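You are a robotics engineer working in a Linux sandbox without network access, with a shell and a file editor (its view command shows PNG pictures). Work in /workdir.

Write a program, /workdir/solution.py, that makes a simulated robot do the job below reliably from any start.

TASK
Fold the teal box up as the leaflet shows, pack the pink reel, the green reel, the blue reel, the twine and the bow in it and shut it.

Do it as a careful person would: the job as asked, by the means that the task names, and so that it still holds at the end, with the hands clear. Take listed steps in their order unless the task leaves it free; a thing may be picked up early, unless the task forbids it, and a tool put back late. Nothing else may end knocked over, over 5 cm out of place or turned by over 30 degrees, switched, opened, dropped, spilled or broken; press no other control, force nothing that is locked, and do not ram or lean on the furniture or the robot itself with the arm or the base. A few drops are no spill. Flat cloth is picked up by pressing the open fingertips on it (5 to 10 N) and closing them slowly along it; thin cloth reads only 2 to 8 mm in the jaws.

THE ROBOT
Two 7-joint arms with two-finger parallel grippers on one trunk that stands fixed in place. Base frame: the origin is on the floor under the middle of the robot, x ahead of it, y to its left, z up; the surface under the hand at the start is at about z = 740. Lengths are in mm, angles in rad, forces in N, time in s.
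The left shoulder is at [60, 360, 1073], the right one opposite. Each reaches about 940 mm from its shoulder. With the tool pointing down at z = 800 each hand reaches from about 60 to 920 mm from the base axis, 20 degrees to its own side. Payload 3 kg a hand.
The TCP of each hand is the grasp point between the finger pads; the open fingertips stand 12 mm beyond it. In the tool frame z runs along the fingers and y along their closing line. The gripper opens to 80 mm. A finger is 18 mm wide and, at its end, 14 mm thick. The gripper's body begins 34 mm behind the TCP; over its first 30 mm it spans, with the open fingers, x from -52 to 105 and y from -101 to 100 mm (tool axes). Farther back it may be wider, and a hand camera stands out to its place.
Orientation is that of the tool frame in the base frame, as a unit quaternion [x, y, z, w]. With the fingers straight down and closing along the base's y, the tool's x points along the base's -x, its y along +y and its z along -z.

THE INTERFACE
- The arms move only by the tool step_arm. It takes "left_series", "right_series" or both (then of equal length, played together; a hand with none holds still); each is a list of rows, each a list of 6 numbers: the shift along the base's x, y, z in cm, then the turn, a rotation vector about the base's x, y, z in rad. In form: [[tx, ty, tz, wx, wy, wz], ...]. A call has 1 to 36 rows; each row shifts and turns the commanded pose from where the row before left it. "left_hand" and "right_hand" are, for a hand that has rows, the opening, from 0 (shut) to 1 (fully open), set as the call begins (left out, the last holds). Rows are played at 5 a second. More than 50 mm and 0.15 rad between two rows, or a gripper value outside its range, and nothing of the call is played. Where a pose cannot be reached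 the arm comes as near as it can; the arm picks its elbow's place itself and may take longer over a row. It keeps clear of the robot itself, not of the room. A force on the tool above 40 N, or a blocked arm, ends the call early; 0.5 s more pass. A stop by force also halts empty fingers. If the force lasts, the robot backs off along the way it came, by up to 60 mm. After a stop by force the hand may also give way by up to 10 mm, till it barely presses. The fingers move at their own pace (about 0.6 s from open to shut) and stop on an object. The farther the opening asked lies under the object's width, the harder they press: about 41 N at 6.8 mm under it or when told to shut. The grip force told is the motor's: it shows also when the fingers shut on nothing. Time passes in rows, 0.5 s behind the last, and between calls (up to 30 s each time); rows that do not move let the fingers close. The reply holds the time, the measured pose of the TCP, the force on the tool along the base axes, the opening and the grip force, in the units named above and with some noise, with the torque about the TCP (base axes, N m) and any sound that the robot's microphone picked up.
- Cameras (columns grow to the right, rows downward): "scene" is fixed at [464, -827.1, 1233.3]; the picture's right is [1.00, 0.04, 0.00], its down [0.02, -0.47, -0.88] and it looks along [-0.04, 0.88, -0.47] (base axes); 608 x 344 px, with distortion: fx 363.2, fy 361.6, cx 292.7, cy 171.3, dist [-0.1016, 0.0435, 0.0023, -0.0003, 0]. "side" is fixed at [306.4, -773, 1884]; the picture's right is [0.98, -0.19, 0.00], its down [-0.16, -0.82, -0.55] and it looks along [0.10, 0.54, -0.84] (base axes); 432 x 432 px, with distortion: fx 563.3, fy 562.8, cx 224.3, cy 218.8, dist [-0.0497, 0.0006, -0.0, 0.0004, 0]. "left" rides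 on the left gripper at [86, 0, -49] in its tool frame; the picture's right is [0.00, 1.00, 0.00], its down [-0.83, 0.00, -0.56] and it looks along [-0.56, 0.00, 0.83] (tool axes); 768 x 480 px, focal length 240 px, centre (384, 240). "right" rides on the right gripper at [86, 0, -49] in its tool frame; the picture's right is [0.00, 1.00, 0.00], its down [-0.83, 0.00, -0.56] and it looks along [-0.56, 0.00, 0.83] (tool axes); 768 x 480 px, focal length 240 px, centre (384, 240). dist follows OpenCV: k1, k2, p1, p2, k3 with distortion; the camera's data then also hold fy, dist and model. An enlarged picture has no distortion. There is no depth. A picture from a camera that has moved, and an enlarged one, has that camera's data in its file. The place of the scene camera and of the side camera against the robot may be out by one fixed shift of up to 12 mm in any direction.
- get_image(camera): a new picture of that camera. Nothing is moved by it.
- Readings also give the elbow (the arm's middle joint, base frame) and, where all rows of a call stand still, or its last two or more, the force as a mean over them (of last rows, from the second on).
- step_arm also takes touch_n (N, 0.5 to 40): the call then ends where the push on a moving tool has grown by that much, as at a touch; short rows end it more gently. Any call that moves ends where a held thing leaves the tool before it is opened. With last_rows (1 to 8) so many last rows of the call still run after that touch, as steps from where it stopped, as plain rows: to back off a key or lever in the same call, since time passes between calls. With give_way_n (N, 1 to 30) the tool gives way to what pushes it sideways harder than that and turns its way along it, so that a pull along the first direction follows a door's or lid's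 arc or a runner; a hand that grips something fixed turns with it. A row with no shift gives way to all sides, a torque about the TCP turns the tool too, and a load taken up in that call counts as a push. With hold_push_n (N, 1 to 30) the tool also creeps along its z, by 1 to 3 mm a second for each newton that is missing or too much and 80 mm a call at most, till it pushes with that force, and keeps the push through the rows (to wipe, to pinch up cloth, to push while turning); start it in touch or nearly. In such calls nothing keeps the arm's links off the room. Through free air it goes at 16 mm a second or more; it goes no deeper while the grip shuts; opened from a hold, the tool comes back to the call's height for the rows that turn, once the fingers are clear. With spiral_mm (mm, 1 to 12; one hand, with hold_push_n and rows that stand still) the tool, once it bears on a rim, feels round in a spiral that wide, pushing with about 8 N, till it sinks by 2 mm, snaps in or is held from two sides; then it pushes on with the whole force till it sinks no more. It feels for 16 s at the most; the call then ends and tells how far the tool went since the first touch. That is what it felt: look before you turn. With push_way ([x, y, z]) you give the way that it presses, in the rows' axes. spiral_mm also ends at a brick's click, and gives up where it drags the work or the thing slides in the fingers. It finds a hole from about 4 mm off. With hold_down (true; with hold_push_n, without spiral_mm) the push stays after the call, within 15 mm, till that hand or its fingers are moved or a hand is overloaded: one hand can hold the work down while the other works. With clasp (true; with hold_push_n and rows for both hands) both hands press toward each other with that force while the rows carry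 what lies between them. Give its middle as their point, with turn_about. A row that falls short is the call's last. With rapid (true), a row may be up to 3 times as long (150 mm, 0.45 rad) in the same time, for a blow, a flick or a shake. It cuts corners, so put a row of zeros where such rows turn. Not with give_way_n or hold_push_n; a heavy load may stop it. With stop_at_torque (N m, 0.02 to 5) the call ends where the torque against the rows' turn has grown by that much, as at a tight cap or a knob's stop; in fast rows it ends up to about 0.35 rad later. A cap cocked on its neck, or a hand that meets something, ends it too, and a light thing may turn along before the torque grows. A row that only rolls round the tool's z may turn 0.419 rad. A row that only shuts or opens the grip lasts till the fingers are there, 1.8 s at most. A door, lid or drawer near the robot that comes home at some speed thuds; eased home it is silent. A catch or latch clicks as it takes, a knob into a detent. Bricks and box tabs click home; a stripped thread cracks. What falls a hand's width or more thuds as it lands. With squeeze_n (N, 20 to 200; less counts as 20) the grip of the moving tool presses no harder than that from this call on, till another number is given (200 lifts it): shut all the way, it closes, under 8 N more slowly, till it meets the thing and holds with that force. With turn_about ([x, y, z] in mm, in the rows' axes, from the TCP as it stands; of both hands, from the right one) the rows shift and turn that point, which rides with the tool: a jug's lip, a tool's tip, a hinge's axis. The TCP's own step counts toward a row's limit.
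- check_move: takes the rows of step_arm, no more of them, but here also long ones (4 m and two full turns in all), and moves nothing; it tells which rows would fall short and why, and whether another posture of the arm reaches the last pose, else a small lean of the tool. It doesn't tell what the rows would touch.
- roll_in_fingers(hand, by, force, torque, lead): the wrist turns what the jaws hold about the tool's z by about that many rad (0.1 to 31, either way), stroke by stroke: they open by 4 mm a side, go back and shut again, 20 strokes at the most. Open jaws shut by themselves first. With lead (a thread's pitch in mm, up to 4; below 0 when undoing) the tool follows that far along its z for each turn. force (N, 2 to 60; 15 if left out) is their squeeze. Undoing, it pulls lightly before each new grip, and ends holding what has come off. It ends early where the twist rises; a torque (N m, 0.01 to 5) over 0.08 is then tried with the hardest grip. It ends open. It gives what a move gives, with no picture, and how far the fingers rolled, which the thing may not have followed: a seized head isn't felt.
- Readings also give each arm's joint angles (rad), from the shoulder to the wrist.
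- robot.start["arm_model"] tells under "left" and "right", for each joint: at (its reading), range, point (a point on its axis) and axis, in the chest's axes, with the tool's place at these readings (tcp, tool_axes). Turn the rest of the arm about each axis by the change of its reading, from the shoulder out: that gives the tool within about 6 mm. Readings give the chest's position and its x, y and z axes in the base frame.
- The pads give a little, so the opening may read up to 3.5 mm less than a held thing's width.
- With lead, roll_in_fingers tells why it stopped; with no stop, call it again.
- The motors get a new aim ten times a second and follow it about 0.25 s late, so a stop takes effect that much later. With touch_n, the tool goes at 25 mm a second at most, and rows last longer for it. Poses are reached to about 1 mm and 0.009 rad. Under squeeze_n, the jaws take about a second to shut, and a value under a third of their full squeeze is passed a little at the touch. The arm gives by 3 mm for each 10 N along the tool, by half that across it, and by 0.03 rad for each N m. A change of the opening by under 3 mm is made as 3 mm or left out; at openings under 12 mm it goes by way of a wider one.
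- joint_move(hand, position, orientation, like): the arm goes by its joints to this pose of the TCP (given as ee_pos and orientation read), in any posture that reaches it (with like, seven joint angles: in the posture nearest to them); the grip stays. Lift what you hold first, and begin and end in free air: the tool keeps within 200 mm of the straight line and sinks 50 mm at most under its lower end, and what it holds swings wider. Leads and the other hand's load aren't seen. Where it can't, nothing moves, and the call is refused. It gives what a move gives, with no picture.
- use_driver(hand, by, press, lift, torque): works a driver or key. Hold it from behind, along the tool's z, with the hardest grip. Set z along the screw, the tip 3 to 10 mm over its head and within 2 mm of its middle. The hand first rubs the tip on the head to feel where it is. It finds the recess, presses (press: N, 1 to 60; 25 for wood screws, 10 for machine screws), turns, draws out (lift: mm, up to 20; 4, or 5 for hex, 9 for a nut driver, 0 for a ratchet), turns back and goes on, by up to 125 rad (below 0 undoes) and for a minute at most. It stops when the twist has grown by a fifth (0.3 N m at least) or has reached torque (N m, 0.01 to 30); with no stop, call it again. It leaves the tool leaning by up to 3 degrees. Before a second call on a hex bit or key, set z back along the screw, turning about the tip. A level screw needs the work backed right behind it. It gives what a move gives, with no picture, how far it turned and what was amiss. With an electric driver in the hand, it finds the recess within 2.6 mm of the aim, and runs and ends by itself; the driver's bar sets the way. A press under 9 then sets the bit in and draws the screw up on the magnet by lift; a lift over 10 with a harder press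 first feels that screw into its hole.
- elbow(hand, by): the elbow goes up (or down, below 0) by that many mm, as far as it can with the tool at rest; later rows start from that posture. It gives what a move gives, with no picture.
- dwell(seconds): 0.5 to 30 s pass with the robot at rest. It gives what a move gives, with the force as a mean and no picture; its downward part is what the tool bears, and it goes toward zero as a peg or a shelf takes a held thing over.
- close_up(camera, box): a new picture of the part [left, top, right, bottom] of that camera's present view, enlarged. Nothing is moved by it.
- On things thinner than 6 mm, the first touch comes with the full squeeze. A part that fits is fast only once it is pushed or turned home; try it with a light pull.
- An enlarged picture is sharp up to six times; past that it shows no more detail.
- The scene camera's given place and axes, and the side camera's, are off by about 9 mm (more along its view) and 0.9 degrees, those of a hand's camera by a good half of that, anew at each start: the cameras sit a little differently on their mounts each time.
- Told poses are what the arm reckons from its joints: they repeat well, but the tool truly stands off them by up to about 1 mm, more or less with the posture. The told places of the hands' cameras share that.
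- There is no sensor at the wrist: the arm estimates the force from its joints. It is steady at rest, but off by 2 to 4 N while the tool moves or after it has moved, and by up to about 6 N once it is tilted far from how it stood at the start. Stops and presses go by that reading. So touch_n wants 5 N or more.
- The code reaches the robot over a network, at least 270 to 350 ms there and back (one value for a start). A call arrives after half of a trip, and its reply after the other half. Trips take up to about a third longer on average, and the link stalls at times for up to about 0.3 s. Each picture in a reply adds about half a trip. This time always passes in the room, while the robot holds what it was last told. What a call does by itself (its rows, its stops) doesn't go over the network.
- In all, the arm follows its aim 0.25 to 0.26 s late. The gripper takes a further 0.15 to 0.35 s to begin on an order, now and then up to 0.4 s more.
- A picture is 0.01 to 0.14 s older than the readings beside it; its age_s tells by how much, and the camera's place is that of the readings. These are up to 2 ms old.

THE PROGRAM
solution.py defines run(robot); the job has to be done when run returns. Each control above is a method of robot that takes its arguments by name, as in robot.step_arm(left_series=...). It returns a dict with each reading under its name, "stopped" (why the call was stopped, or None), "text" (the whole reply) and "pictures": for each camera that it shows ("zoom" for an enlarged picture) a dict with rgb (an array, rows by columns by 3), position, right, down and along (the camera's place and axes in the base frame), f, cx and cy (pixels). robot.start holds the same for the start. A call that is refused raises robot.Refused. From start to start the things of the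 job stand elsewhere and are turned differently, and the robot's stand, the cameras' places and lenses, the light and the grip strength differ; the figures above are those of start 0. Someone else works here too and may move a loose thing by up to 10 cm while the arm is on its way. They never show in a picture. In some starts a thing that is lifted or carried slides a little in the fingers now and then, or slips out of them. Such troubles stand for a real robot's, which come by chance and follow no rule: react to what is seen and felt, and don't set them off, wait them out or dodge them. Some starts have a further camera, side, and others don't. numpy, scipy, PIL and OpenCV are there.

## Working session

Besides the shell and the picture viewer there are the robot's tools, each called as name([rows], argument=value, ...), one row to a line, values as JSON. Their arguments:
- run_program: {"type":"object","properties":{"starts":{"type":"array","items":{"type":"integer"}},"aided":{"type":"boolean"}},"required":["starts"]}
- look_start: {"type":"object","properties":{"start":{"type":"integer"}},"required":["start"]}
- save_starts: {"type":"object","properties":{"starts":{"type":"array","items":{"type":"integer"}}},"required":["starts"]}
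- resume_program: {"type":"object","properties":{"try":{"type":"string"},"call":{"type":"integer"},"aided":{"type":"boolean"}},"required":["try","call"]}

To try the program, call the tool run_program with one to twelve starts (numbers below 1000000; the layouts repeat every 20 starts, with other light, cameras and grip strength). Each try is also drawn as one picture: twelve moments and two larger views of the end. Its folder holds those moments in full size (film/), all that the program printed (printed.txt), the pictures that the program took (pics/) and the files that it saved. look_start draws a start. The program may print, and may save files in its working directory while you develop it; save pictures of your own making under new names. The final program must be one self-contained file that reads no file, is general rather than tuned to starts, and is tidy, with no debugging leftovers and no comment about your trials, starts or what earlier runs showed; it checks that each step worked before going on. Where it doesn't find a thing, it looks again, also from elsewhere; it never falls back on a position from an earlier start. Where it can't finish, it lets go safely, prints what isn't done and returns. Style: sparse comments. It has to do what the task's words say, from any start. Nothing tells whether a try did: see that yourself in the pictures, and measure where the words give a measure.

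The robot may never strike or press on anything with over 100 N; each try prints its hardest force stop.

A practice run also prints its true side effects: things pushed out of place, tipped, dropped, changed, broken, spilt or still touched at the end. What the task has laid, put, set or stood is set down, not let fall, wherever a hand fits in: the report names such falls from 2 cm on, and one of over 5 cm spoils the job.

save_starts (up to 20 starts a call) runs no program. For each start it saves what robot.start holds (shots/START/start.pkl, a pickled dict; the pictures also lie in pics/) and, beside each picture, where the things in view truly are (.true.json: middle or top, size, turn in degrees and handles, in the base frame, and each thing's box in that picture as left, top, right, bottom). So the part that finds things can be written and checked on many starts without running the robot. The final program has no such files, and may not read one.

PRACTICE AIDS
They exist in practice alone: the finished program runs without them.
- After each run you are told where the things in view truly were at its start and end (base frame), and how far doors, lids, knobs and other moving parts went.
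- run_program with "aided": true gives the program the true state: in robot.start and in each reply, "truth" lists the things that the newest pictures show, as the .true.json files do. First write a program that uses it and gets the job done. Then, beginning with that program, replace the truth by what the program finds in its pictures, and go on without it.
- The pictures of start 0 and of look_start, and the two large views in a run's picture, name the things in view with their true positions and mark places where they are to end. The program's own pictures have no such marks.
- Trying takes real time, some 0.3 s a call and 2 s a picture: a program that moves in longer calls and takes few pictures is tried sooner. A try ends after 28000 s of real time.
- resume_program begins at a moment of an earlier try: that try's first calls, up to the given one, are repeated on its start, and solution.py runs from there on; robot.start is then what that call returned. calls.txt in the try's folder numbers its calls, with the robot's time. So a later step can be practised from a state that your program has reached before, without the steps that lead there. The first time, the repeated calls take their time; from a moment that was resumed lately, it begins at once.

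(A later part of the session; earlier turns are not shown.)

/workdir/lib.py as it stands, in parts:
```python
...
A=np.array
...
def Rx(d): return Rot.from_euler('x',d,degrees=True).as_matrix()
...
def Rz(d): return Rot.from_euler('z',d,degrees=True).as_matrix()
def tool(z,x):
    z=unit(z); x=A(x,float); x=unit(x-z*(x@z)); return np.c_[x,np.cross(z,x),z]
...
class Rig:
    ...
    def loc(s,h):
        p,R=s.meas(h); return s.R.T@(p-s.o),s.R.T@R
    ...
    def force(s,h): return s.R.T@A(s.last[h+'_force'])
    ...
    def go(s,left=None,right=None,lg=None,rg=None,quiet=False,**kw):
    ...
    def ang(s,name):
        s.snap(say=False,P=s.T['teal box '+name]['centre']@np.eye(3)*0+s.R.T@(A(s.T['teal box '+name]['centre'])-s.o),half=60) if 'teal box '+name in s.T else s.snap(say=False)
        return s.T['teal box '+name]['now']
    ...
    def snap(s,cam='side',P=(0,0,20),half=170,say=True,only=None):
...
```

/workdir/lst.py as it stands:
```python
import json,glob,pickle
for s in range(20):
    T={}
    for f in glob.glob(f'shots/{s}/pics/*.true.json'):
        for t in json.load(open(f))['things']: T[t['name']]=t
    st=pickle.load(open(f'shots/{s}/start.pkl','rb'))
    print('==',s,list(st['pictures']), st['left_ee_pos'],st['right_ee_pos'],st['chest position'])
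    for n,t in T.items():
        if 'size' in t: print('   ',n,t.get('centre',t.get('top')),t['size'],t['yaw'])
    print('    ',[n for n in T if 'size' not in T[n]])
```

run_program(starts=[2], aided=true)

```text
start 2: the program ran to its end; ended at 139 s after 83 calls; force stops 2, the hardest at 40 N; side effects: rb box is still touched; picture: runs/020_start2/film.png
truly, at the start (base frame, mm): teal box middle [528.0, -179.0, 741.0], turned 178.0 degrees; pink reel middle [709.0, 117.0, 757.0], turned 62.0 degrees; teal box inside top [528.0, -181.0, 743.0], turned 178.0 degrees; green reel middle [635.0, 66.0, 757.0], turned 62.0 degrees; blue reel middle [635.0, 157.0, 757.0], turned 62.0 degrees; twine middle [561.0, 106.0, 757.0], turned 62.0 degrees; bow middle [561.0, 196.0, 757.0], turned 62.0 degrees; teal box back wall middle [524.0, -284.0, 741.0], turned to -0.0 degrees (shut 90.0, open 0.0); teal box left back ear middle [634.0, -288.0, 741.0], turned to 0.0 degrees (shut 90.0, open 0.0); teal box left side middle [638.0, -183.0, 741.0], turned to 0.0 degrees (shut 90.0, open 0.0); yellow t-shirt middle [601.0, 409.0, 770.0], its own corners (two of the hem, then the upper outer ends) [[571.0, 397.0, 751.0], [596.0, 392.0, 741.0], [661.0, 324.0, 741.0], [578.0, 510.0, 742.0]], the middle of its top edge [647.0, 427.0, 742.0], 22% lying open; teal box lid middle [521.0, -384.0, 741.0], turned to 0.0 degrees (shut 90.0, open 0.0); gift wrap work board middle [617.0, 121.0, 744.0], turned 62.0 degrees; teal box left lid wing middle [621.0, -391.0, 741.0], turned to 0.0 degrees (shut 90.0, open 0.0); teal box right back ear middle [415.0, -279.0, 741.0], turned to 0.0 degrees (shut 90.0, open 0.0); teal box right side middle [418.0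, -175.0, 741.0], turned to 0.0 degrees (shut 90.0, open 0.0)
truly, at the end (base frame, mm): teal box middle [550.0, -181.0, 742.0], turned 178.0 degrees; pink reel middle [709.0, 117.0, 757.0], turned 62.0 degrees; teal box inside top [550.0, -183.0, 743.0], turned 178.0 degrees; green reel middle [635.0, 66.0, 757.0], turned 62.0 degrees; blue reel middle [635.0, 157.0, 757.0], turned 62.0 degrees; twine middle [561.0, 106.0, 757.0], turned 62.0 degrees; bow middle [561.0, 196.0, 757.0], turned 62.0 degrees; teal box front wall middle [553.0, -76.0, 742.0], turned to 0.0 degrees (shut 90.0, open 0.0); teal box right side middle [439.0, -178.0, 742.0], turned to 0.9 degrees (shut 90.0, open 0.0); teal box right back ear middle [437.0, -282.0, 742.0], turned to 0.0 degrees (shut 90.0, open 0.0); teal box wall top middle [553.0, -49.0, 742.0], turned to -0.0 degrees (shut 90.0, open 0.0); teal box left side middle [660.0, -184.0, 742.0], turned to 0.0 degrees (shut 90.0, open 0.0); teal box inner wall middle [554.0, -22.0, 742.0], turned to -0.0 degrees (shut 90.0, open 0.0); teal box left front ear middle [663.0, -77.0, 742.0], turned to 0.0 degrees (shut 90.0, open 0.0); teal box right front ear middle [443.0, -70.0, 742.0], turned to -0.0 degrees (shut 90.0, open 0.0); teal box back wall middle [547.0, -286.0, 741.0], turned to -0.0 degrees (shut 90.0, open 0.0)
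truly, parts that move: teal box back wall turns from 90 (shut) to 0 (open) degrees: -0 at the start, -0 to -0 on the way, -0 at the end; teal box left back ear turns from 90 (shut) to 0 (open) degrees: 0 at the start, 0 to 0 on the way, 0 at the end; teal box left side turns from 90 (shut) to 0 (open) degrees: 0 at the start, 0 to 0 on the way, 0 at the end; teal box lid turns from 90 (shut) to 0 (open) degrees: 0 at the start, 0 to 0 on the way, 0 at the end; teal box left lid wing turns from 90 (shut) to 0 (open) degrees: 0 at the start, 0 to 0 on the way, 0 at the end; teal box right back ear turns from 90 (shut) to 0 (open) degrees: 0 at the start, 0 to 0 on the way, 0 at the end; teal box right side turns from 90 (shut) to 0 (open) degrees: 0 at the start, 0 to 1.3 on the way, 0.9 at the end; teal box front wall turns from 90 (shut) to 0 (open) degrees: -0 at the start, -0 to -0 on the way, 0 at the end
, 0.6] g9.9 stopped in row 5 (right hand): the force on the tool passed its limit at 40 N (the readings are from after the stop); the commanded pose is now the measured one 
dep 5 dz -0.3 edge 124.4 z0 12.2: | -5.1,0.1 F-0.4,1.7 a0.5 | -6.4,6.9 F0.4,-0.1 a0.5 | -8.3,13.2 F0.5,0.0 a0.5  rest 0.5 [ 0.4 -2.3  2.6]
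t62 R p[130.6, 44.7, 12.2] e[1.6, -0.3, 0.3] a0.4 F[-0.3, -0.2, 0.6] g0.0 stopped in row 6 (right hand): the force on the tool passed its limit at 40 N (the readings are from after the stop); the commanded pose is now the measured one 
dep 7 dz -0.3 edge 123.0 z0 12.2: | -6.5,0.0 F0.3,0.2 a0.1 | -7.9,7.5 F0.1,-1.1 a0.6 | -10.5,13.6 F0.2,-0.9 a0.6  rest 0.6 [ 1.7 -2.7  2.2]
dep 9 dz -0.3 edge 123.4 z0 12.2: | -7.8,0.0 F-0.2,0.7 a0.6 | -9.0,7.0 F-1.2,-0.2 a0.9 | -11.6,13.6 F-0.8,0.0 a0.9  rest 0.9 [ 1.5 -3.2  2.3]
STALL? t100 R p[133.7, 43.8, 17.7] e[2.5, -1.2, 0.1] a0.4 F[-0.5, 0.3, -0.5] g0.0  
STALL? t103 R p[131.9, 43.7, 24.6] e[3.0, -1.3, 0.7] a0.4 F[-0.8, -0.5, -0.9] g0.0  
dep 5 dz -2 edge 124.6 z0 12.2: | -1.8,0.0 F3.2,6.8 a0.9 | -4.0,5.5 F-0.5,-0.5 a0.9 | -5.8,12.4 F-0.8,-0.9 a0.9  rest 0.9 [ 1.7 -2.2  2.4]
STALL? t112 R p[138.5, 43.1, 12.7] e[3.5, -1.9, 0.0] a0.4 F[0.6, -0.1, 0.0] g0.0  
STALL? t114 R p[137.4, 43.1, 13.0] e[3.9, -1.9, -0.2] a0.4 F[1.1, 0.0, 0.0] g0.0  
STALL? t116 R p[137.3, 43.1, 13.0] e[3.8, -1.9, -0.2] a0.4 F[0.9, -0.1, 0.0] g0.0  
STALL? t118 R p[136.1, 43.1, 20.5] e[4.1, -1.9, -0.1] a0.4 F[-0.2, -0.0, -0.4] g0.0  
STALL? t120 R p[133.2, 43.0, 27.0] e[3.5, -2.0, 0.1] a0.4 F[0.7, 0.3, 0.4] g0.0  
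STALL? t122 R p[149.4, 43.0, 23.1] e[3.9, -2.0, 0.1] a0.3 F[0.4, -1.4, 0.4] g0.0  
dep 5 dz 1 edge 125.5 z0 12.2: | -1.2,0.8 F0.9,0.0 a0.9 | -2.4,8.3 F-0.2,-0.4 a0.9 | -5.3,14.8 F0.7,0.4 a0.9  rest 0.9 [ 1.5 -2.2  2.3]
STALL? t124 R p[153.8, 43.2, 12.9] e[3.8, -1.8, 0.2] a0.4 F[1.2, -1.2, 0.9] g0.0  
STALL? t129 R p[140.0, 42.7, 12.5] e[5.0, -2.3, -0.2] a0.4 F[1.1, 0.3, -0.8] g0.0  
STALL? t131 R p[141.7, 43.0, 12.2] e[4.7, -2.0, 0.3] a0.4 F[1.4, -0.8, 3.5] g0.0  
STALL? t133 R p[141.7, 43.0, 12.2] e[4.7, -2.0, 0.3] a0.4 F[1.1, -0.7, 3.7] g0.0  
STALL? t135 R p[138.0, 42.7, 19.3] e[5.2, -2.3, 0.0] a0.4 F[-0.1, -0.4, 0.0] g0.0  
STALL? t137 R p[132.9, 42.4, 25.3] e[4.8, -2.6, -0.3] a0.4 F[-0.6, -0.7, 0.3] g0.0  
STALL? t139 R p[152.0, 42.5, 21.4] e[5.0, -2.5, -0.3] a0.3 F[-1.5, 0.5, 1.6] g0.0  
dep 3 dz -0.3 edge 127.0 z0 12.2: | 1.7,0.0 F1.1,3.7 a0.9 | -2.0,7.1 F-0.1,0.0 a0.9 | -7.1,13.1 F-0.6,0.3 a0.9  rest 0.9 [ 1.7 -3.3  2.5]
```

```bash
cd /workdir; head -5 runs/020_start2/printed.txt | cut -c1-330
```

```text
t12 L p[-28.6, -39.6, 17.4] e[1.4, 0.4, 9.4] a0.2 F[1.6, -1.2, 3.2] g79.9 stopped in row 9 (left hand): the fo 
t15 L p[-28.8, -39.7, 17.0] e[-5.2, 1.9, 14.6] a0.9 F[-2.6, -0.7, 27.2] g79.9  
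STALL? t15 L p[-28.8, -39.7, 17.0] e[-5.2, 1.9, 14.6] a0.9 F[-2.6, -0.7, 27.2] g79.9  
dep 3 dz -0.3 edge 123.0 z0 12.2: | -2.0,-0.2 F2.3,3.5 a0.0 | -3.3,6.8 F0.7,-0.1 a1.3 | -5.7,13.0 F0.9,-0.9 a1.3  rest 1.3 [ 3.2 -1.9  3.3]
t45 R p[137.2, 43.9, 12.4] e[4.7, -1.1, 0.5] a0.3 F[0.1, -0.3, 0.6] g9.9 stopped in row 5 (right hand): the force on the tool passed its limit at 40 N (the readings are from after the stop); the commanded pose is now the measured one 
```

```bash
cd /workdir && ls && cat lib.py && cat mk.sh
```

```text
e1.py
e2.py
e3.py
geo.py
lib.py
lst.py
mk.sh
mont.py
pics
r1.py
rect.py
runs
shots
solution.py
start0
import numpy as np, json, cv2
from scipy.spatial.transform import Rotation as Rot, Slerp
A=np.array
def unit(v): v=A(v,float); return v/np.linalg.norm(v)
def Rx(d): return Rot.from_euler('x',d,degrees=True).as_matrix()
def Ry(d): return Rot.from_euler('y',d,degrees=True).as_matrix()
def Rz(d): return Rot.from_euler('z',d,degrees=True).as_matrix()
def tool(z,x):
    z=unit(z); x=A(x,float); x=unit(x-z*(x@z)); return np.c_[x,np.cross(z,x),z]
class Abort(Exception): pass
class Rig:
    strict=True
    def __init__(s,robot):
        s.r=robot; s.last=robot.start; s.cmd={}; s.T={}; s.note(robot.start)
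        for h in ('left','right'): s.cmd[h]=s.meas(h)
        s.o=np.zeros(3); s.R=np.eye(3)
        if robot.start['time']>0.5 and not s.T: s.note(robot.get_image(camera='side'))
        if 'teal box' in s.T: s.boxtruth()
    def note(s,r):
        for t in (r.get('truth') or []): s.T[t['name']]=t
    def boxtruth(s):
        b=s.T['teal box']; s.o=A([b['centre'][0],b['centre'][1],740.]); s.R=Rz(b['yaw'])
    def meas(s,h): return A(s.last[h+'_ee_pos'],float),Rot.from_quat(s.last[h+'_orientation']).as_matrix()
    def loc(s,h):
        p,R=s.meas(h); return s.R.T@(p-s.o),s.R.T@R
    def cloc(s,h):
        p,R=s.cmd[h]; return s.R.T@(p-s.o),s.R.T@R
    def force(s,h): return s.R.T@A(s.last[h+'_force'])
    def path(s,h,way):
        """way: list of (p,R,nrows or None) in the box frame"""
        p0,R0=s.cmd[h]; out=[]
        for w in way:
            p1=s.o+s.R@A(w[0],float); R1=R0 if w[1] is None else s.R@w[1]
            rv=Rot.from_matrix(R1@R0.T).as_rotvec()
            n=max(1,int(np.ceil(np.linalg.norm(p1-p0)/40)),int(np.ceil(np.linalg.norm(rv)/0.13)))
            if len(w)>2 and w[2]: n=max(n,w[2])
            for k in range(1,n+1): out.append((p0+(p1-p0)*k/n,Rot.from_rotvec(rv*k/n).as_matrix()@R0))
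            p0,R0=p1,R1
        return out
    def go(s,left=None,right=None,lg=None,rg=None,quiet=False,**kw):
        P={h:s.path(h,w) for h,w in (('left',left),('right',right)) if w}
        n=max(len(p) for p in P.values())
        for h in P: P[h]+= [P[h][-1]]*(n-len(P[h]))
        for i in range(0,n,36):
            a=dict(kw)
            for h in P:
                rows=[]; p0,R0=s.cmd[h]
                for p,R in P[h][i:i+36]:
                    rows.append([float(v) for v in np.r_[(p-p0)/10,Rot.from_matrix(R@R0.T).as_rotvec()]]); p0,R0=p,R
                a[h+'_series']=rows; s.cmd[h]=(p0,R0)
                g=lg if h=='left' else rg
                if g is not None: a[h+'_hand']=g/80
            s.last=s.r.step_arm(**a)
            extra=[l for l in s.last['text'].split('\n') if not l.startswith(('stops so far','time','left_','right_','chest','left joints','right joints'))]
            if not quiet or (s.last['stopped'] and 'as much as was asked' not in s.last['stopped']) or [e for e in extra if not e.startswith('stopped')]: s.show(P,extra)
            if not s.last['stopped'] and 'hold_push_n' not in kw:
                for h in P:
                    if np.linalg.norm(s.meas(h)[0]-s.cmd[h][0])>2.5+0.35*np.linalg.norm(s.force(h)): print('STALL?',end=' '); s.show([h])
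            if s.last['stopped'] or 'out of reach' in s.last['text']:
                for h in P: s.cmd[h]=s.meas(h)
                if s.strict and 'as much as was asked' not in (s.last['stopped'] or ''): raise Abort()
                break
        return s.last
    def check(s,left=None,right=None):
        P={h:s.path(h,w) for h,w in (('left',left),('right',right)) if w}
        n=max(len(p) for p in P.values()); a={}
        for h in P:
            P[h]+= [P[h][-1]]*(n-len(P[h])); rows=[]; p0,R0=s.cmd[h]
            for p,R in P[h]:
                rows.append([float(v) for v in np.r_[(p-p0)/10,Rot.from_matrix(R@R0.T).as_rotvec()]]); p0,R0=p,R
            a[h+'_series']=rows
        return s.r.check_move(**a)
    def show(s,hs=('left','right'),extra=''):
        o=f"t{s.last['time']:.0f}"
        for h in hs:
            p,R=s.loc(h); pc,Rc=s.cloc(h)
            o+=f" {h[0].upper()} p{p.round(1).tolist()} e{(p-pc).round(1).tolist()} a{np.degrees(Rot.from_matrix(R@Rc.T).magnitude()):.1f} F{s.force(h).round(1).tolist()} g{s.last[h+'_grip_width']}"
        print(o,(s.last['stopped'] or '')[:(36 if 'was asked' in (s.last['stopped'] or '') else 300)],[e[:200] for e in extra if not e.startswith('stopped')] or '')
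    def ang(s,name):
        s.snap(say=False,P=s.T['teal box '+name]['centre']@np.eye(3)*0+s.R.T@(A(s.T['teal box '+name]['centre'])-s.o),half=60) if 'teal box '+name in s.T else s.snap(say=False)
        return s.T['teal box '+name]['now']
    def pix(s,cam,P):
        c=s.cams[cam]; d=s.o+s.R@A(P,float)-A(c['position'])
        return A([c['cx']+c['f']*(d@c['right'])/(d@c['along']),c['cy']+c['f']*(d@c['down'])/(d@c['along'])])
    def snap(s,cam='side',P=(0,0,20),half=170,say=True,only=None):
        if not hasattr(s,'cams'): s.cams={'side':dict(SIDE),'scene':dict(SCENE)}; s.cams.update({k:v for k,v in s.r.start.get('pictures',{}).items() if k in s.cams})
        if cam in ('side','scene'):
            c=s.cams[cam]; u=s.pix(cam,P); w=half*c['f']/np.linalg.norm(s.o-A(c['position'])); hh=w*(1 if cam=='side' else 344/608)
            r=s.r.close_up(camera=cam,box=[int(max(0,u[0]-w)),int(max(0,u[1]-hh)),int(min(u[0]+w,432 if cam=='side' else 608)),int(min(u[1]+hh,432 if cam=='side' else 344))])
        else: r=s.r.get_image(camera=cam)
        s.note(r)
        if say and r.get('truth'):
            print('  ',cam,' '.join((f"{t['name'][9:].replace(' ','_')}={t['now']:.0f}" if 'now' in t else f"BOX{(s.R.T@(A(t['centre'])-s.o)).round(0).tolist()},{t['yaw']},{t['tilt']}") for t in r['truth'] if 'now' in t and t['name'].startswith('teal') and (abs(t['now'])>0.6) or t['name']=='teal box'))
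        return r
SCENE={"position": [464.0, -827.1, 1233.3], "right": [0.9991, 0.0431, 0.0], "down": [0.0204, -0.4733, -0.8807], "along": [-0.038, 0.8798, -0.4738], "f": 363.2, "cx": 292.7, "cy": 171.3}
SIDE={"position": [306.4, -773.0, 1884.0], "right": [0.9819, -0.1894, 0.0], "down": [-0.1584, -0.8214, -0.5479], "along": [0.1038, 0.538, -0.8365], "f": 563.3, "cx": 224.3, "cy": 218.8}

def run(robot):
    try: main(robot)
    except Abort: print('ABORT')
#!/bin/bash
cat lib.py "$@" > solution.py
```

View /workdir/pics/leaf.png

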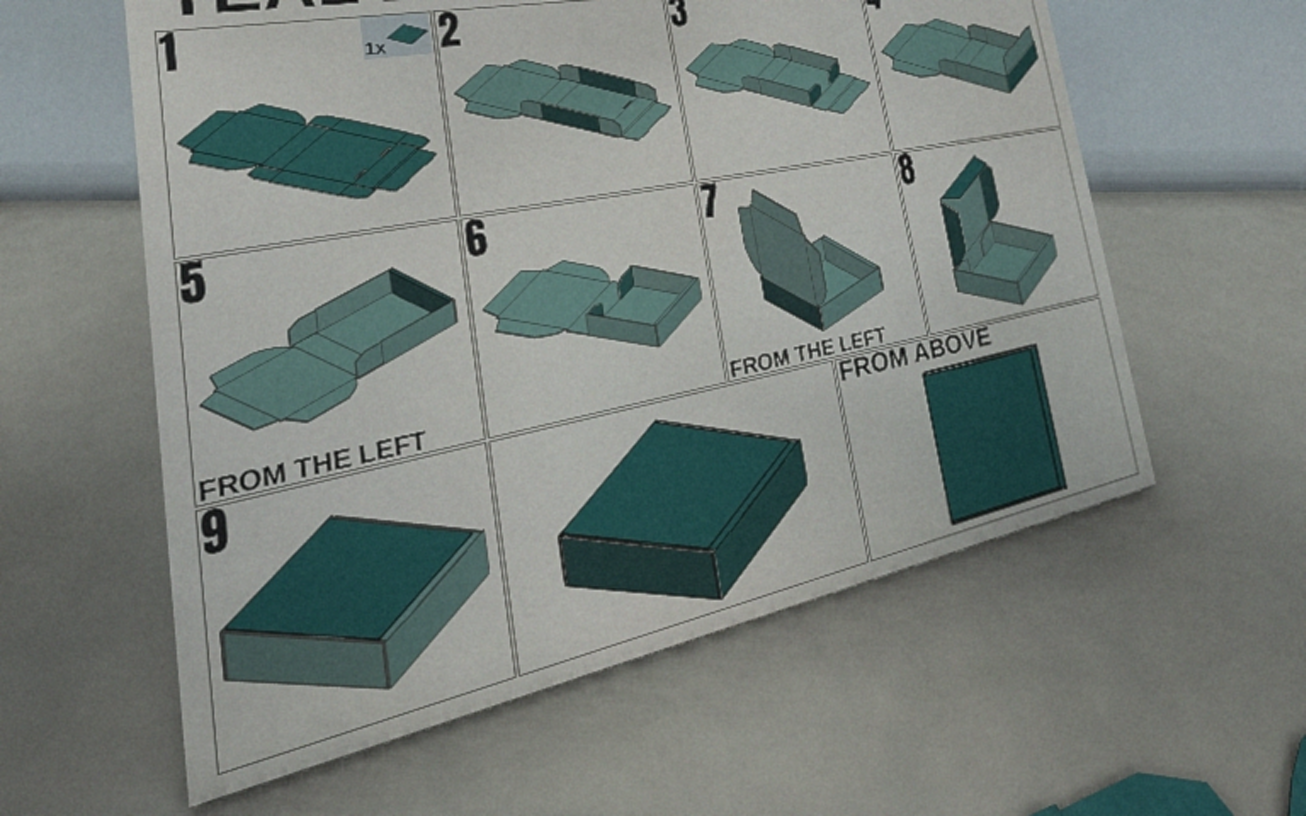

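View /workdir/pics/blank.png

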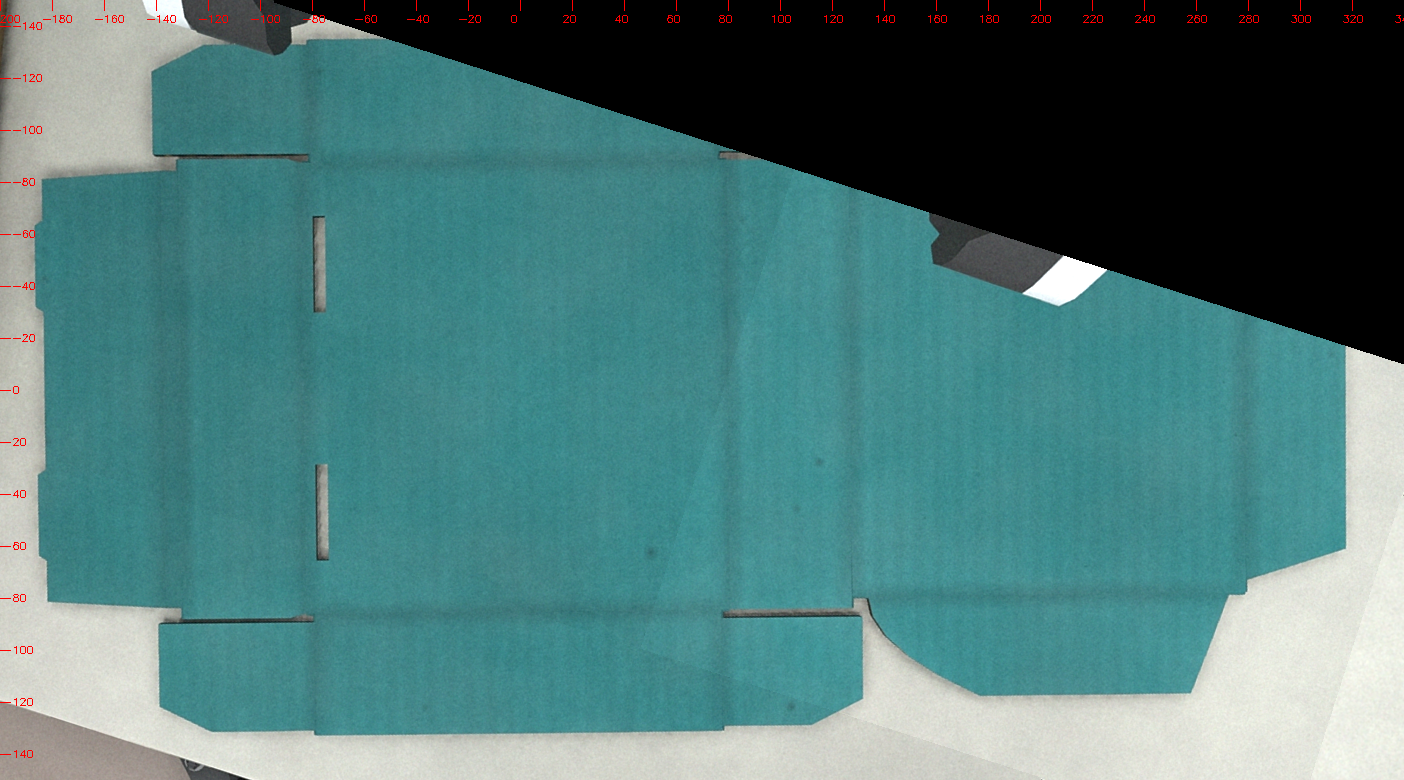

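View /workdir/start0/pics/000_scene.png

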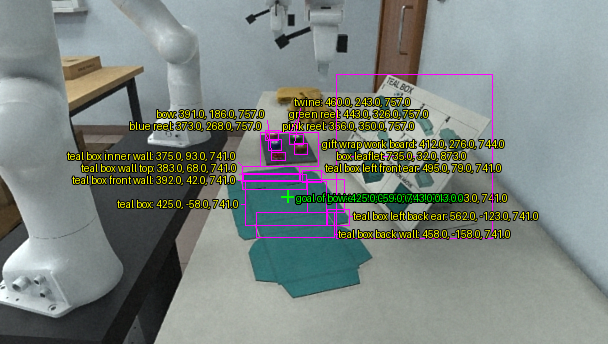

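```bash
cd /workdir && cat e3.py; echo ------; cat e2.py; echo ------; cat e1.py; echo -----; cat mont.py; ls runs; python3 lst.py | head -60
```

```text
import re
def main(robot):
    g=Rig(robot); g.o=np.zeros(3); g.R=np.eye(3)
    def V(yaw): return Rz(yaw)@tool([0,0,-1],[1,0,0])
    first=True
    def probe(name,RL,RR,d,op=0):
        nonlocal first
        L=A([480,40,950.]); d=A(d,float)
        g.go(left=[(L+[0,60,0],RL)],right=[(L+[0,-330,0],RR)],lg=op,rg=op,quiet=True)
        g.go(left=[(L,RL)],right=[(L+d+[0,-288,0],RR)],quiet=True)
        r=g.check(right=[(L+d,RR,36)])
        t=r['text']
        if first: print(t[:900],r.keys()); first=False
        m=re.search(r'rows? (\d+)',t)
        print(name,d,'gap',288-8*(int(m.group(1))-1) if m else None,t[:130].replace('\n',' '))
    # blocks facing, cameras outward
    probe('blk-blk',V(90),V(-90),[0,0,0])
    probe('blk-blk',V(90),V(-90),[120,0,0])
    probe('blk-blk',V(90),V(-90),[-180,0,0])
    probe('blk-blk',V(90),V(-90),[-230,0,0])
    probe('blk-blk 20',Rx(-20)@V(90),Rx(20)@V(-90),[0,0,0])
    probe('blk-blk 20',Rx(-20)@V(90),Rx(20)@V(-90),[-180,0,0])
    probe('blk-blk 40',Rx(-40)@V(90),Rx(40)@V(-90),[0,0,0])
    probe('blk-blk 40',Rx(-40)@V(90),Rx(40)@V(-90),[-100,0,0])
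    probe('end-end',V(180),V(180),[0,0,0])
    probe('end-end 30',Rx(-30)@V(180),Rx(30)@V(180),[0,0,0])
    probe('end-blk',V(180),V(-90),[0,0,0])
    probe('end-cam',V(180),V(90),[0,0,0])
------
def main(robot):
    g=Rig(robot); g.strict=False
    HL=Rz(25)@Rx(20)@tool([0,0,-1],[0,1,0])
    R=tool([0,0,-1],[0,1,0]); off=13; zt=14; Y=45
    g.go(left=[([-20,-200,200],tool([0,0,-1],[0,-1,0])),([-20,-200,200],tool([0,0,-1],[-1,0,0])),([-30,-40,120],HL),([-30,-40,24],HL)],right=[([160,Y,150],R),([154,Y,20],R)],lg=80,rg=0,quiet=True)
    g.go(left=[([-30,-40,8],HL,16)],touch_n=6)
    p=g.loc('left')[0]
    g.go(left=[(p+[5,-2,-15],HL,6),(p+[5,-2,-15],HL,3)])
    g.go(right=[([141+off,Y,16],R,3),([141+off,Y,16],R,1)],quiet=True)
    g.go(right=[([141+off,Y,10],R,12)],touch_n=6,quiet=True)
    z0=g.loc('right')[0][2]
    for dep,grow,dz in ((3,0.1,-0.3),(5,0.1,-0.3),(7,0.1,-0.3),(9,0.1,-0.3),(5,0.1,-2),(5,0.1,1),(3,0.4,-0.3)):
        g.go(right=[([137+off,Y,z0+4],R,2),([137+off,Y,z0+0.5],R,3)],quiet=True)
        g.go(right=[([122+off,Y,z0+0.5],R,20)],touch_n=5,quiet=True)
        x=g.loc('right')[0][0]
        def arc(a,dep):
            t=np.radians(a); return (A([x-47*(1-np.cos(t))-dep,Y,z0+dz+47*np.sin(t)]),R,2)
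        o=f'dep {dep} dz {dz} edge {x-off:.1f} z0 {z0:.1f}: '
        g.go(right=[arc(0,-1),arc(0,dep),arc(0,dep)],quiet=True)
        for a in (0,9,17):
            w=arc(a,dep+grow*a)
            g.go(right=[w,w],quiet=True)
            q=g.loc('right')[0]
            o+=f"| {q[0]-x:.1f},{q[2]-z0:.1f} F{g.force('right')[0]:.1f},{g.force('right')[2]:.1f} a{g.ang('right side')} "
        g.go(right=[arc(12,-8)],quiet=True)
        print(o,'rest',g.ang('right side'),g.force('left').round(1))
------
def run(robot):
    g=Rig(robot); g.o=np.zeros(3); g.R=np.eye(3)
    D=tool([0,0,-1],[-1,0,0])
    # left hand's camera looks level at the right hand
    z=[0,-np.cos(np.radians(34)),np.sin(np.radians(34))*1]
    g.go(left=[([450,200,960],tool([0,-np.cos(np.radians(34)),-np.sin(np.radians(34))],[0,0,-1]) if 0 else tool([0,-1,-0.1],[0,0,1]))],right=[([450,-20,950],D)])
    g.go(left=[([450,200,960],None,2)],right=[([450,-20,950],D,2)])
    robot.get_image(camera='left')
    robot.close_up(camera='left',box=[224,0,544,200])
    g.go(right=[([450,-20,950],Rz(-90)@D)],rg=0)
    g.go(left=[([450,200,960],None,2)],right=[([450,-20,950],None,2)])
    robot.close_up(camera='left',box=[224,0,544,200])
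    robot.close_up(camera='left',box=[324,130,444,205])
    g.go(right=[([450,-20,950],None,6)],rg=80)
    robot.close_up(camera='left',box=[284,100,484,225])
    g.go(right=[([450,-20,950],D)],rg=0)
    g.go(left=[([450,200,960],None,2)],right=[([450,-20,950],None,2)])
    robot.close_up(camera='left',box=[324,130,444,205])
    robot.close_up(camera='right',box=[284,300,484,425])
-----
import sys,cv2,numpy as np,glob,os
# usage: mont.py run cols width [indices of non-start pics]
run=sorted(glob.glob('runs/*'))[-1] if sys.argv[1]=='L' else glob.glob(f'runs/{int(sys.argv[1]):03d}_*')[0]
cols=int(sys.argv[2]); w=int(sys.argv[3])
fs=[f for f in sorted(glob.glob(run+'/pics/*.png')) if not os.path.basename(f).startswith('000')]
if len(sys.argv)>4:
    sel=[]
    for a in sys.argv[4:]:
        if ':' in a:
            i,j=a.split(':'); sel+=fs[(int(i) if i else None):(int(j) if j else None)]
        else: sel.append(fs[int(a)])
    fs=sel
ims=[]
for f in fs:
    im=cv2.imread(f); im=cv2.resize(im,(w,int(im.shape[0]*w/im.shape[1])),interpolation=cv2.INTER_AREA)
    im=np.clip(im*1.25,0,255).astype('u1')
    cv2.putText(im,os.path.basename(f)[:-4],(2,12),0,0.45,(0,0,255),1); ims.append(im)
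rows=[]
for i in range(0,len(ims),cols):
    r=ims[i:i+cols]; h=max(x.shape[0] for x in r)
    r=[np.pad(x,((0,h-x.shape[0]),(0,0),(0,0))) for x in r]; r=np.hstack(r)
    rows.append(np.pad(r,((0,0),(0,cols*w-r.shape[1]),(0,0))))
cv2.imwrite('pics/m.png',np.vstack(rows)); print(run,len(fs))
002_start0
003_start0
004_start0
005_start0
006_start0
007_start0
008_start0
009_start0
010_start0
011_start0
012_start0
013_start0
014_start1
015_start0
016_start0
017_start2
018_start2
019_start2
020_start2
== 0 ['scene', 'right', 'left', 'side'] [380.5, 421.4, 1079.0] [513.4, -2.5, 1062.6] [0.0, 0.1, 1073.0]
    teal box [425.0, -58.0, 741.0] [173.0, 163.0, 3.0] -162.0
    pink reel [356.0, 350.0, 757.0] [44.0, 44.0, 19.0] -168.0
    teal box inside [425.0, -59.0, 743.0] [146.0, 126.0] -162.0
    green reel [443.0, 326.0, 757.0] [44.0, 44.0, 19.0] -168.0
    blue reel [373.0, 268.0, 757.0] [44.0, 44.0, 19.0] -168.0
    twine [460.0, 243.0, 757.0] [44.0, 44.0, 19.0] -168.0
    bow [391.0, 186.0, 757.0] [44.0, 44.0, 19.0] -168.0
    box leaflet [735.0, 32.0, 873.0] [420.0, 193.0, 265.0] -72.0
    gift wrap work board [412.0, 276.0, 744.0] [160.0, 240.0, 8.0] -168.0
     ['teal box left side', 'teal box left front ear', 'teal box left back ear', 'teal box front wall', 'teal box wall top', 'teal box back wall', 'teal box inner wall']
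== 1 ['scene', 'right', 'left', 'side'] [532.7, 127.5, 1024.4] [598.1, -250.8, 1035.4] [-0.2, -0.1, 1073.0]
    teal box [550.0, -258.0, 741.0] [173.0, 163.0, 3.0] -174.0
    pink reel [739.0, -33.0, 757.0] [44.0, 44.0, 19.0] -8.0
    teal box inside [550.0, -260.0, 743.0] [146.0, 126.0] -174.0
    green reel [666.0, 19.0, 757.0] [44.0, 44.0, 19.0] -8.0
    blue reel [751.0, 50.0, 757.0] [44.0, 44.0, 19.0] -8.0
    twine [677.0, 102.0, 757.0] [44.0, 44.0, 19.0] -8.0
    bow [762.0, 133.0, 757.0] [44.0, 44.0, 19.0] -8.0
    gift wrap work board [711.0, 55.0, 744.0] [160.0, 240.0, 8.0] -8.0
     ['teal box left side', 'teal box front wall', 'teal box back wall', 'teal box left front ear', 'teal box left back ear', 'teal box wall top', 'teal box right side', 'teal box inner wall']
== 2 ['scene', 'right', 'left', 'side'] [460.8, 253.6, 977.8] [572.6, -241.1, 1009.8] [0.2, 0.0, 1072.9]
    teal box [528.0, -179.0, 741.0] [173.0, 163.0, 3.0] 178.0
    pink reel [709.0, 117.0, 757.0] [44.0, 44.0, 19.0] 62.0
    teal box inside [528.0, -181.0, 743.0] [146.0, 126.0] 178.0
    green reel [635.0, 66.0, 757.0] [44.0, 44.0, 19.0] 62.0
    blue reel [635.0, 157.0, 757.0] [44.0, 44.0, 19.0] 62.0
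    twine [561.0, 106.0, 757.0] [44.0, 44.0, 19.0] 62.0
    bow [561.0, 196.0, 757.0] [44.0, 44.0, 19.0] 62.0
    gift wrap work board [617.0, 121.0, 744.0] [160.0, 240.0, 8.0] 62.0
     ['teal box back wall', 'teal box left back ear', 'teal box left side', 'yellow t-shirt', 'teal box lid', 'teal box left lid wing', 'teal box right back ear', 'teal box right side']
== 3 ['scene', 'right', 'left', 'side'] [488.0, 250.4, 1001.0] [600.4, -106.8, 1067.7] [-0.2, -0.1, 1073.1]
    teal box [490.0, -158.0, 741.0] [173.0, 163.0, 3.0] 146.0
    pink reel [535.0, 273.0, 757.0] [44.0, 44.0, 19.0] 121.0
    teal box inside [489.0, -160.0, 743.0] [146.0, 126.0] 146.0
    green reel [539.0, 183.0, 757.0] [44.0, 44.0, 19.0] 121.0
    blue reel [463.0, 231.0, 757.0] [44.0, 44.0, 19.0] 121.0
    twine [467.0, 140.0, 757.0] [44.0, 44.0, 19.0] 121.0
    bow [390.0, 188.0, 757.0] [44.0, 44.0, 19.0] 121.0
    gift wrap work board [483.0, 196.0, 744.0] [160.0, 240.0, 8.0] 121.0
    box leaflet [838.0, -109.0, 873.0] [420.0, 193.0, 265.0] -85.0
     ['teal box left front ear', 'teal box front wall', 'teal box wall top', 'teal box inner wall', 'teal box left side', 'teal box right front ear', 'teal box right side']
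== 4 ['scene', 'right', 'left', 'side'] [513.3, 290.8, 1060.9] [592.6, -241.5, 1047.1] [-0.1, 0.1, 1073.0]
    teal box [536.0, -190.0, 741.0] [173.0, 163.0, 3.0] 147.0
    pink reel [636.0, 279.0, 757.0] [44.0, 44.0, 19.0] 153.0
    teal box inside [536.0, -191.0, 743.0] [146.0, 126.0] 147.0
    green reel [689.0, 206.0, 757.0] [44.0, 44.0, 19.0] 153.0
    blue reel [598.0, 204.0, 757.0] [44.0, 44.0, 19.0] 153.0
    twine [651.0, 131.0, 757.0] [44.0, 44.0, 19.0] 153.0
    bow [560.0, 129.0, 757.0] [44.0, 44.0, 19.0] 153.0
    gift wrap work board [634.0, 186.0, 744.0] [160.0, 240.0, 8.0] 153.0
     ['teal box left side', 'teal box left back ear', 'teal box back wall', 'teal box left front ear', 'teal box front wall', 'teal box wall top', 'teal box right side', 'teal box inner wall']
== 5 ['scene', 'right', 'left', 'side'] [437.7, 500.2, 1011.0] [483.4, -42.7, 982.8] [-0.0, -0.1, 1073.0]
    teal box [437.0, 6.0, 741.0] [173.0, 163.0, 3.0] 177.0
    pink reel [480.0, 345.0, 757.0] [44.0, 44.0, 19.0] -138.0
    teal box inside [437.0, 4.0, 743.0] [146.0, 126.0] 177.0
    green reel [568.0, 368.0, 757.0] [44.0, 44.0, 19.0] -138.0
    blue reel [536.0, 283.0, 757.0] [44.0, 44.0, 19.0] -138.0
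    twine [624.0, 306.0, 757.0] [44.0, 44.0, 19.0] -138.0
    bow [593.0, 221.0, 757.0] [44.0, 44.0, 19.0] -138.0
```

```bash
cd /workdir && cat > e2.py <<'EOF'
def main(robot):
    g=Rig(robot); g.strict=False
    HL=Rz(0)@Rx(20)@tool([0,0,-1],[0,1,0])
    R=Rx(-10)@tool([0,0,-1],[0,1,0]); off=13; Y=60
    g.go(left=[([-20,-200,200],tool([0,0,-1],[0,-1,0])),([-20,-200,200],tool([0,0,-1],[-1,0,0])),([-30,-62,120],HL),([-30,-62,24],HL)],right=[([160,Y,150],R),([156,Y,20],R)],lg=80,rg=0,quiet=True)
    g.go(left=[([-30,-62,8],HL,16)],touch_n=6)
    p=g.loc('left')[0]
    g.go(left=[(p,HL,12)],hold_push_n=24,hold_down=True,push_way=[0,0,-1])
    g.go(right=[([141+off,Y,17],R,3),([141+off,Y,17],R,1)],quiet=True)
    g.go(right=[([141+off,Y,10],R,14)],touch_n=6)
    z0=g.loc('right')[0][2]
    for dep,top in ((2,17),(4,17),(6,17),(8,17),(5,40)):
        g.go(right=[([138+off,Y,z0+4],R,2),([138+off,Y,z0+1.0],R,3)],quiet=True)
        g.go(right=[([122+off,Y,z0+1.0],R,20)],touch_n=5,quiet=True)
        x=g.loc('right')[0][0]
        def arc(a,dep,dz=-0.3):
            t=np.radians(a); return (A([x-47+(47-dep)*np.cos(t),Y,z0+dz+47*np.sin(t)]),R,2)
        o=f'dep {dep} edge {x-off:.1f} z0 {z0:.1f}: '
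        g.go(right=[arc(0,-1),arc(0,dep),arc(0,dep)],quiet=True)
        for a in (0,9,17,25,32,40):
            if a>top: break
            w=arc(a,dep+0.1*a)
            g.go(right=[w,w],quiet=True)
            q=g.loc('right')[0]
            o+=f"| {q[0]-x:.1f},{q[2]-z0:.1f} F{g.force('right')[0]:.1f},{g.force('right')[2]:.1f} a{g.ang('right side')} "
        g.go(right=[arc(top*.6,-8)],quiet=True)
        print(o,'rest',g.ang('right side'),g.force('left').round(1))
    g.snap()
EOF
./mk.sh e2.py
```

```text
(no output)
```

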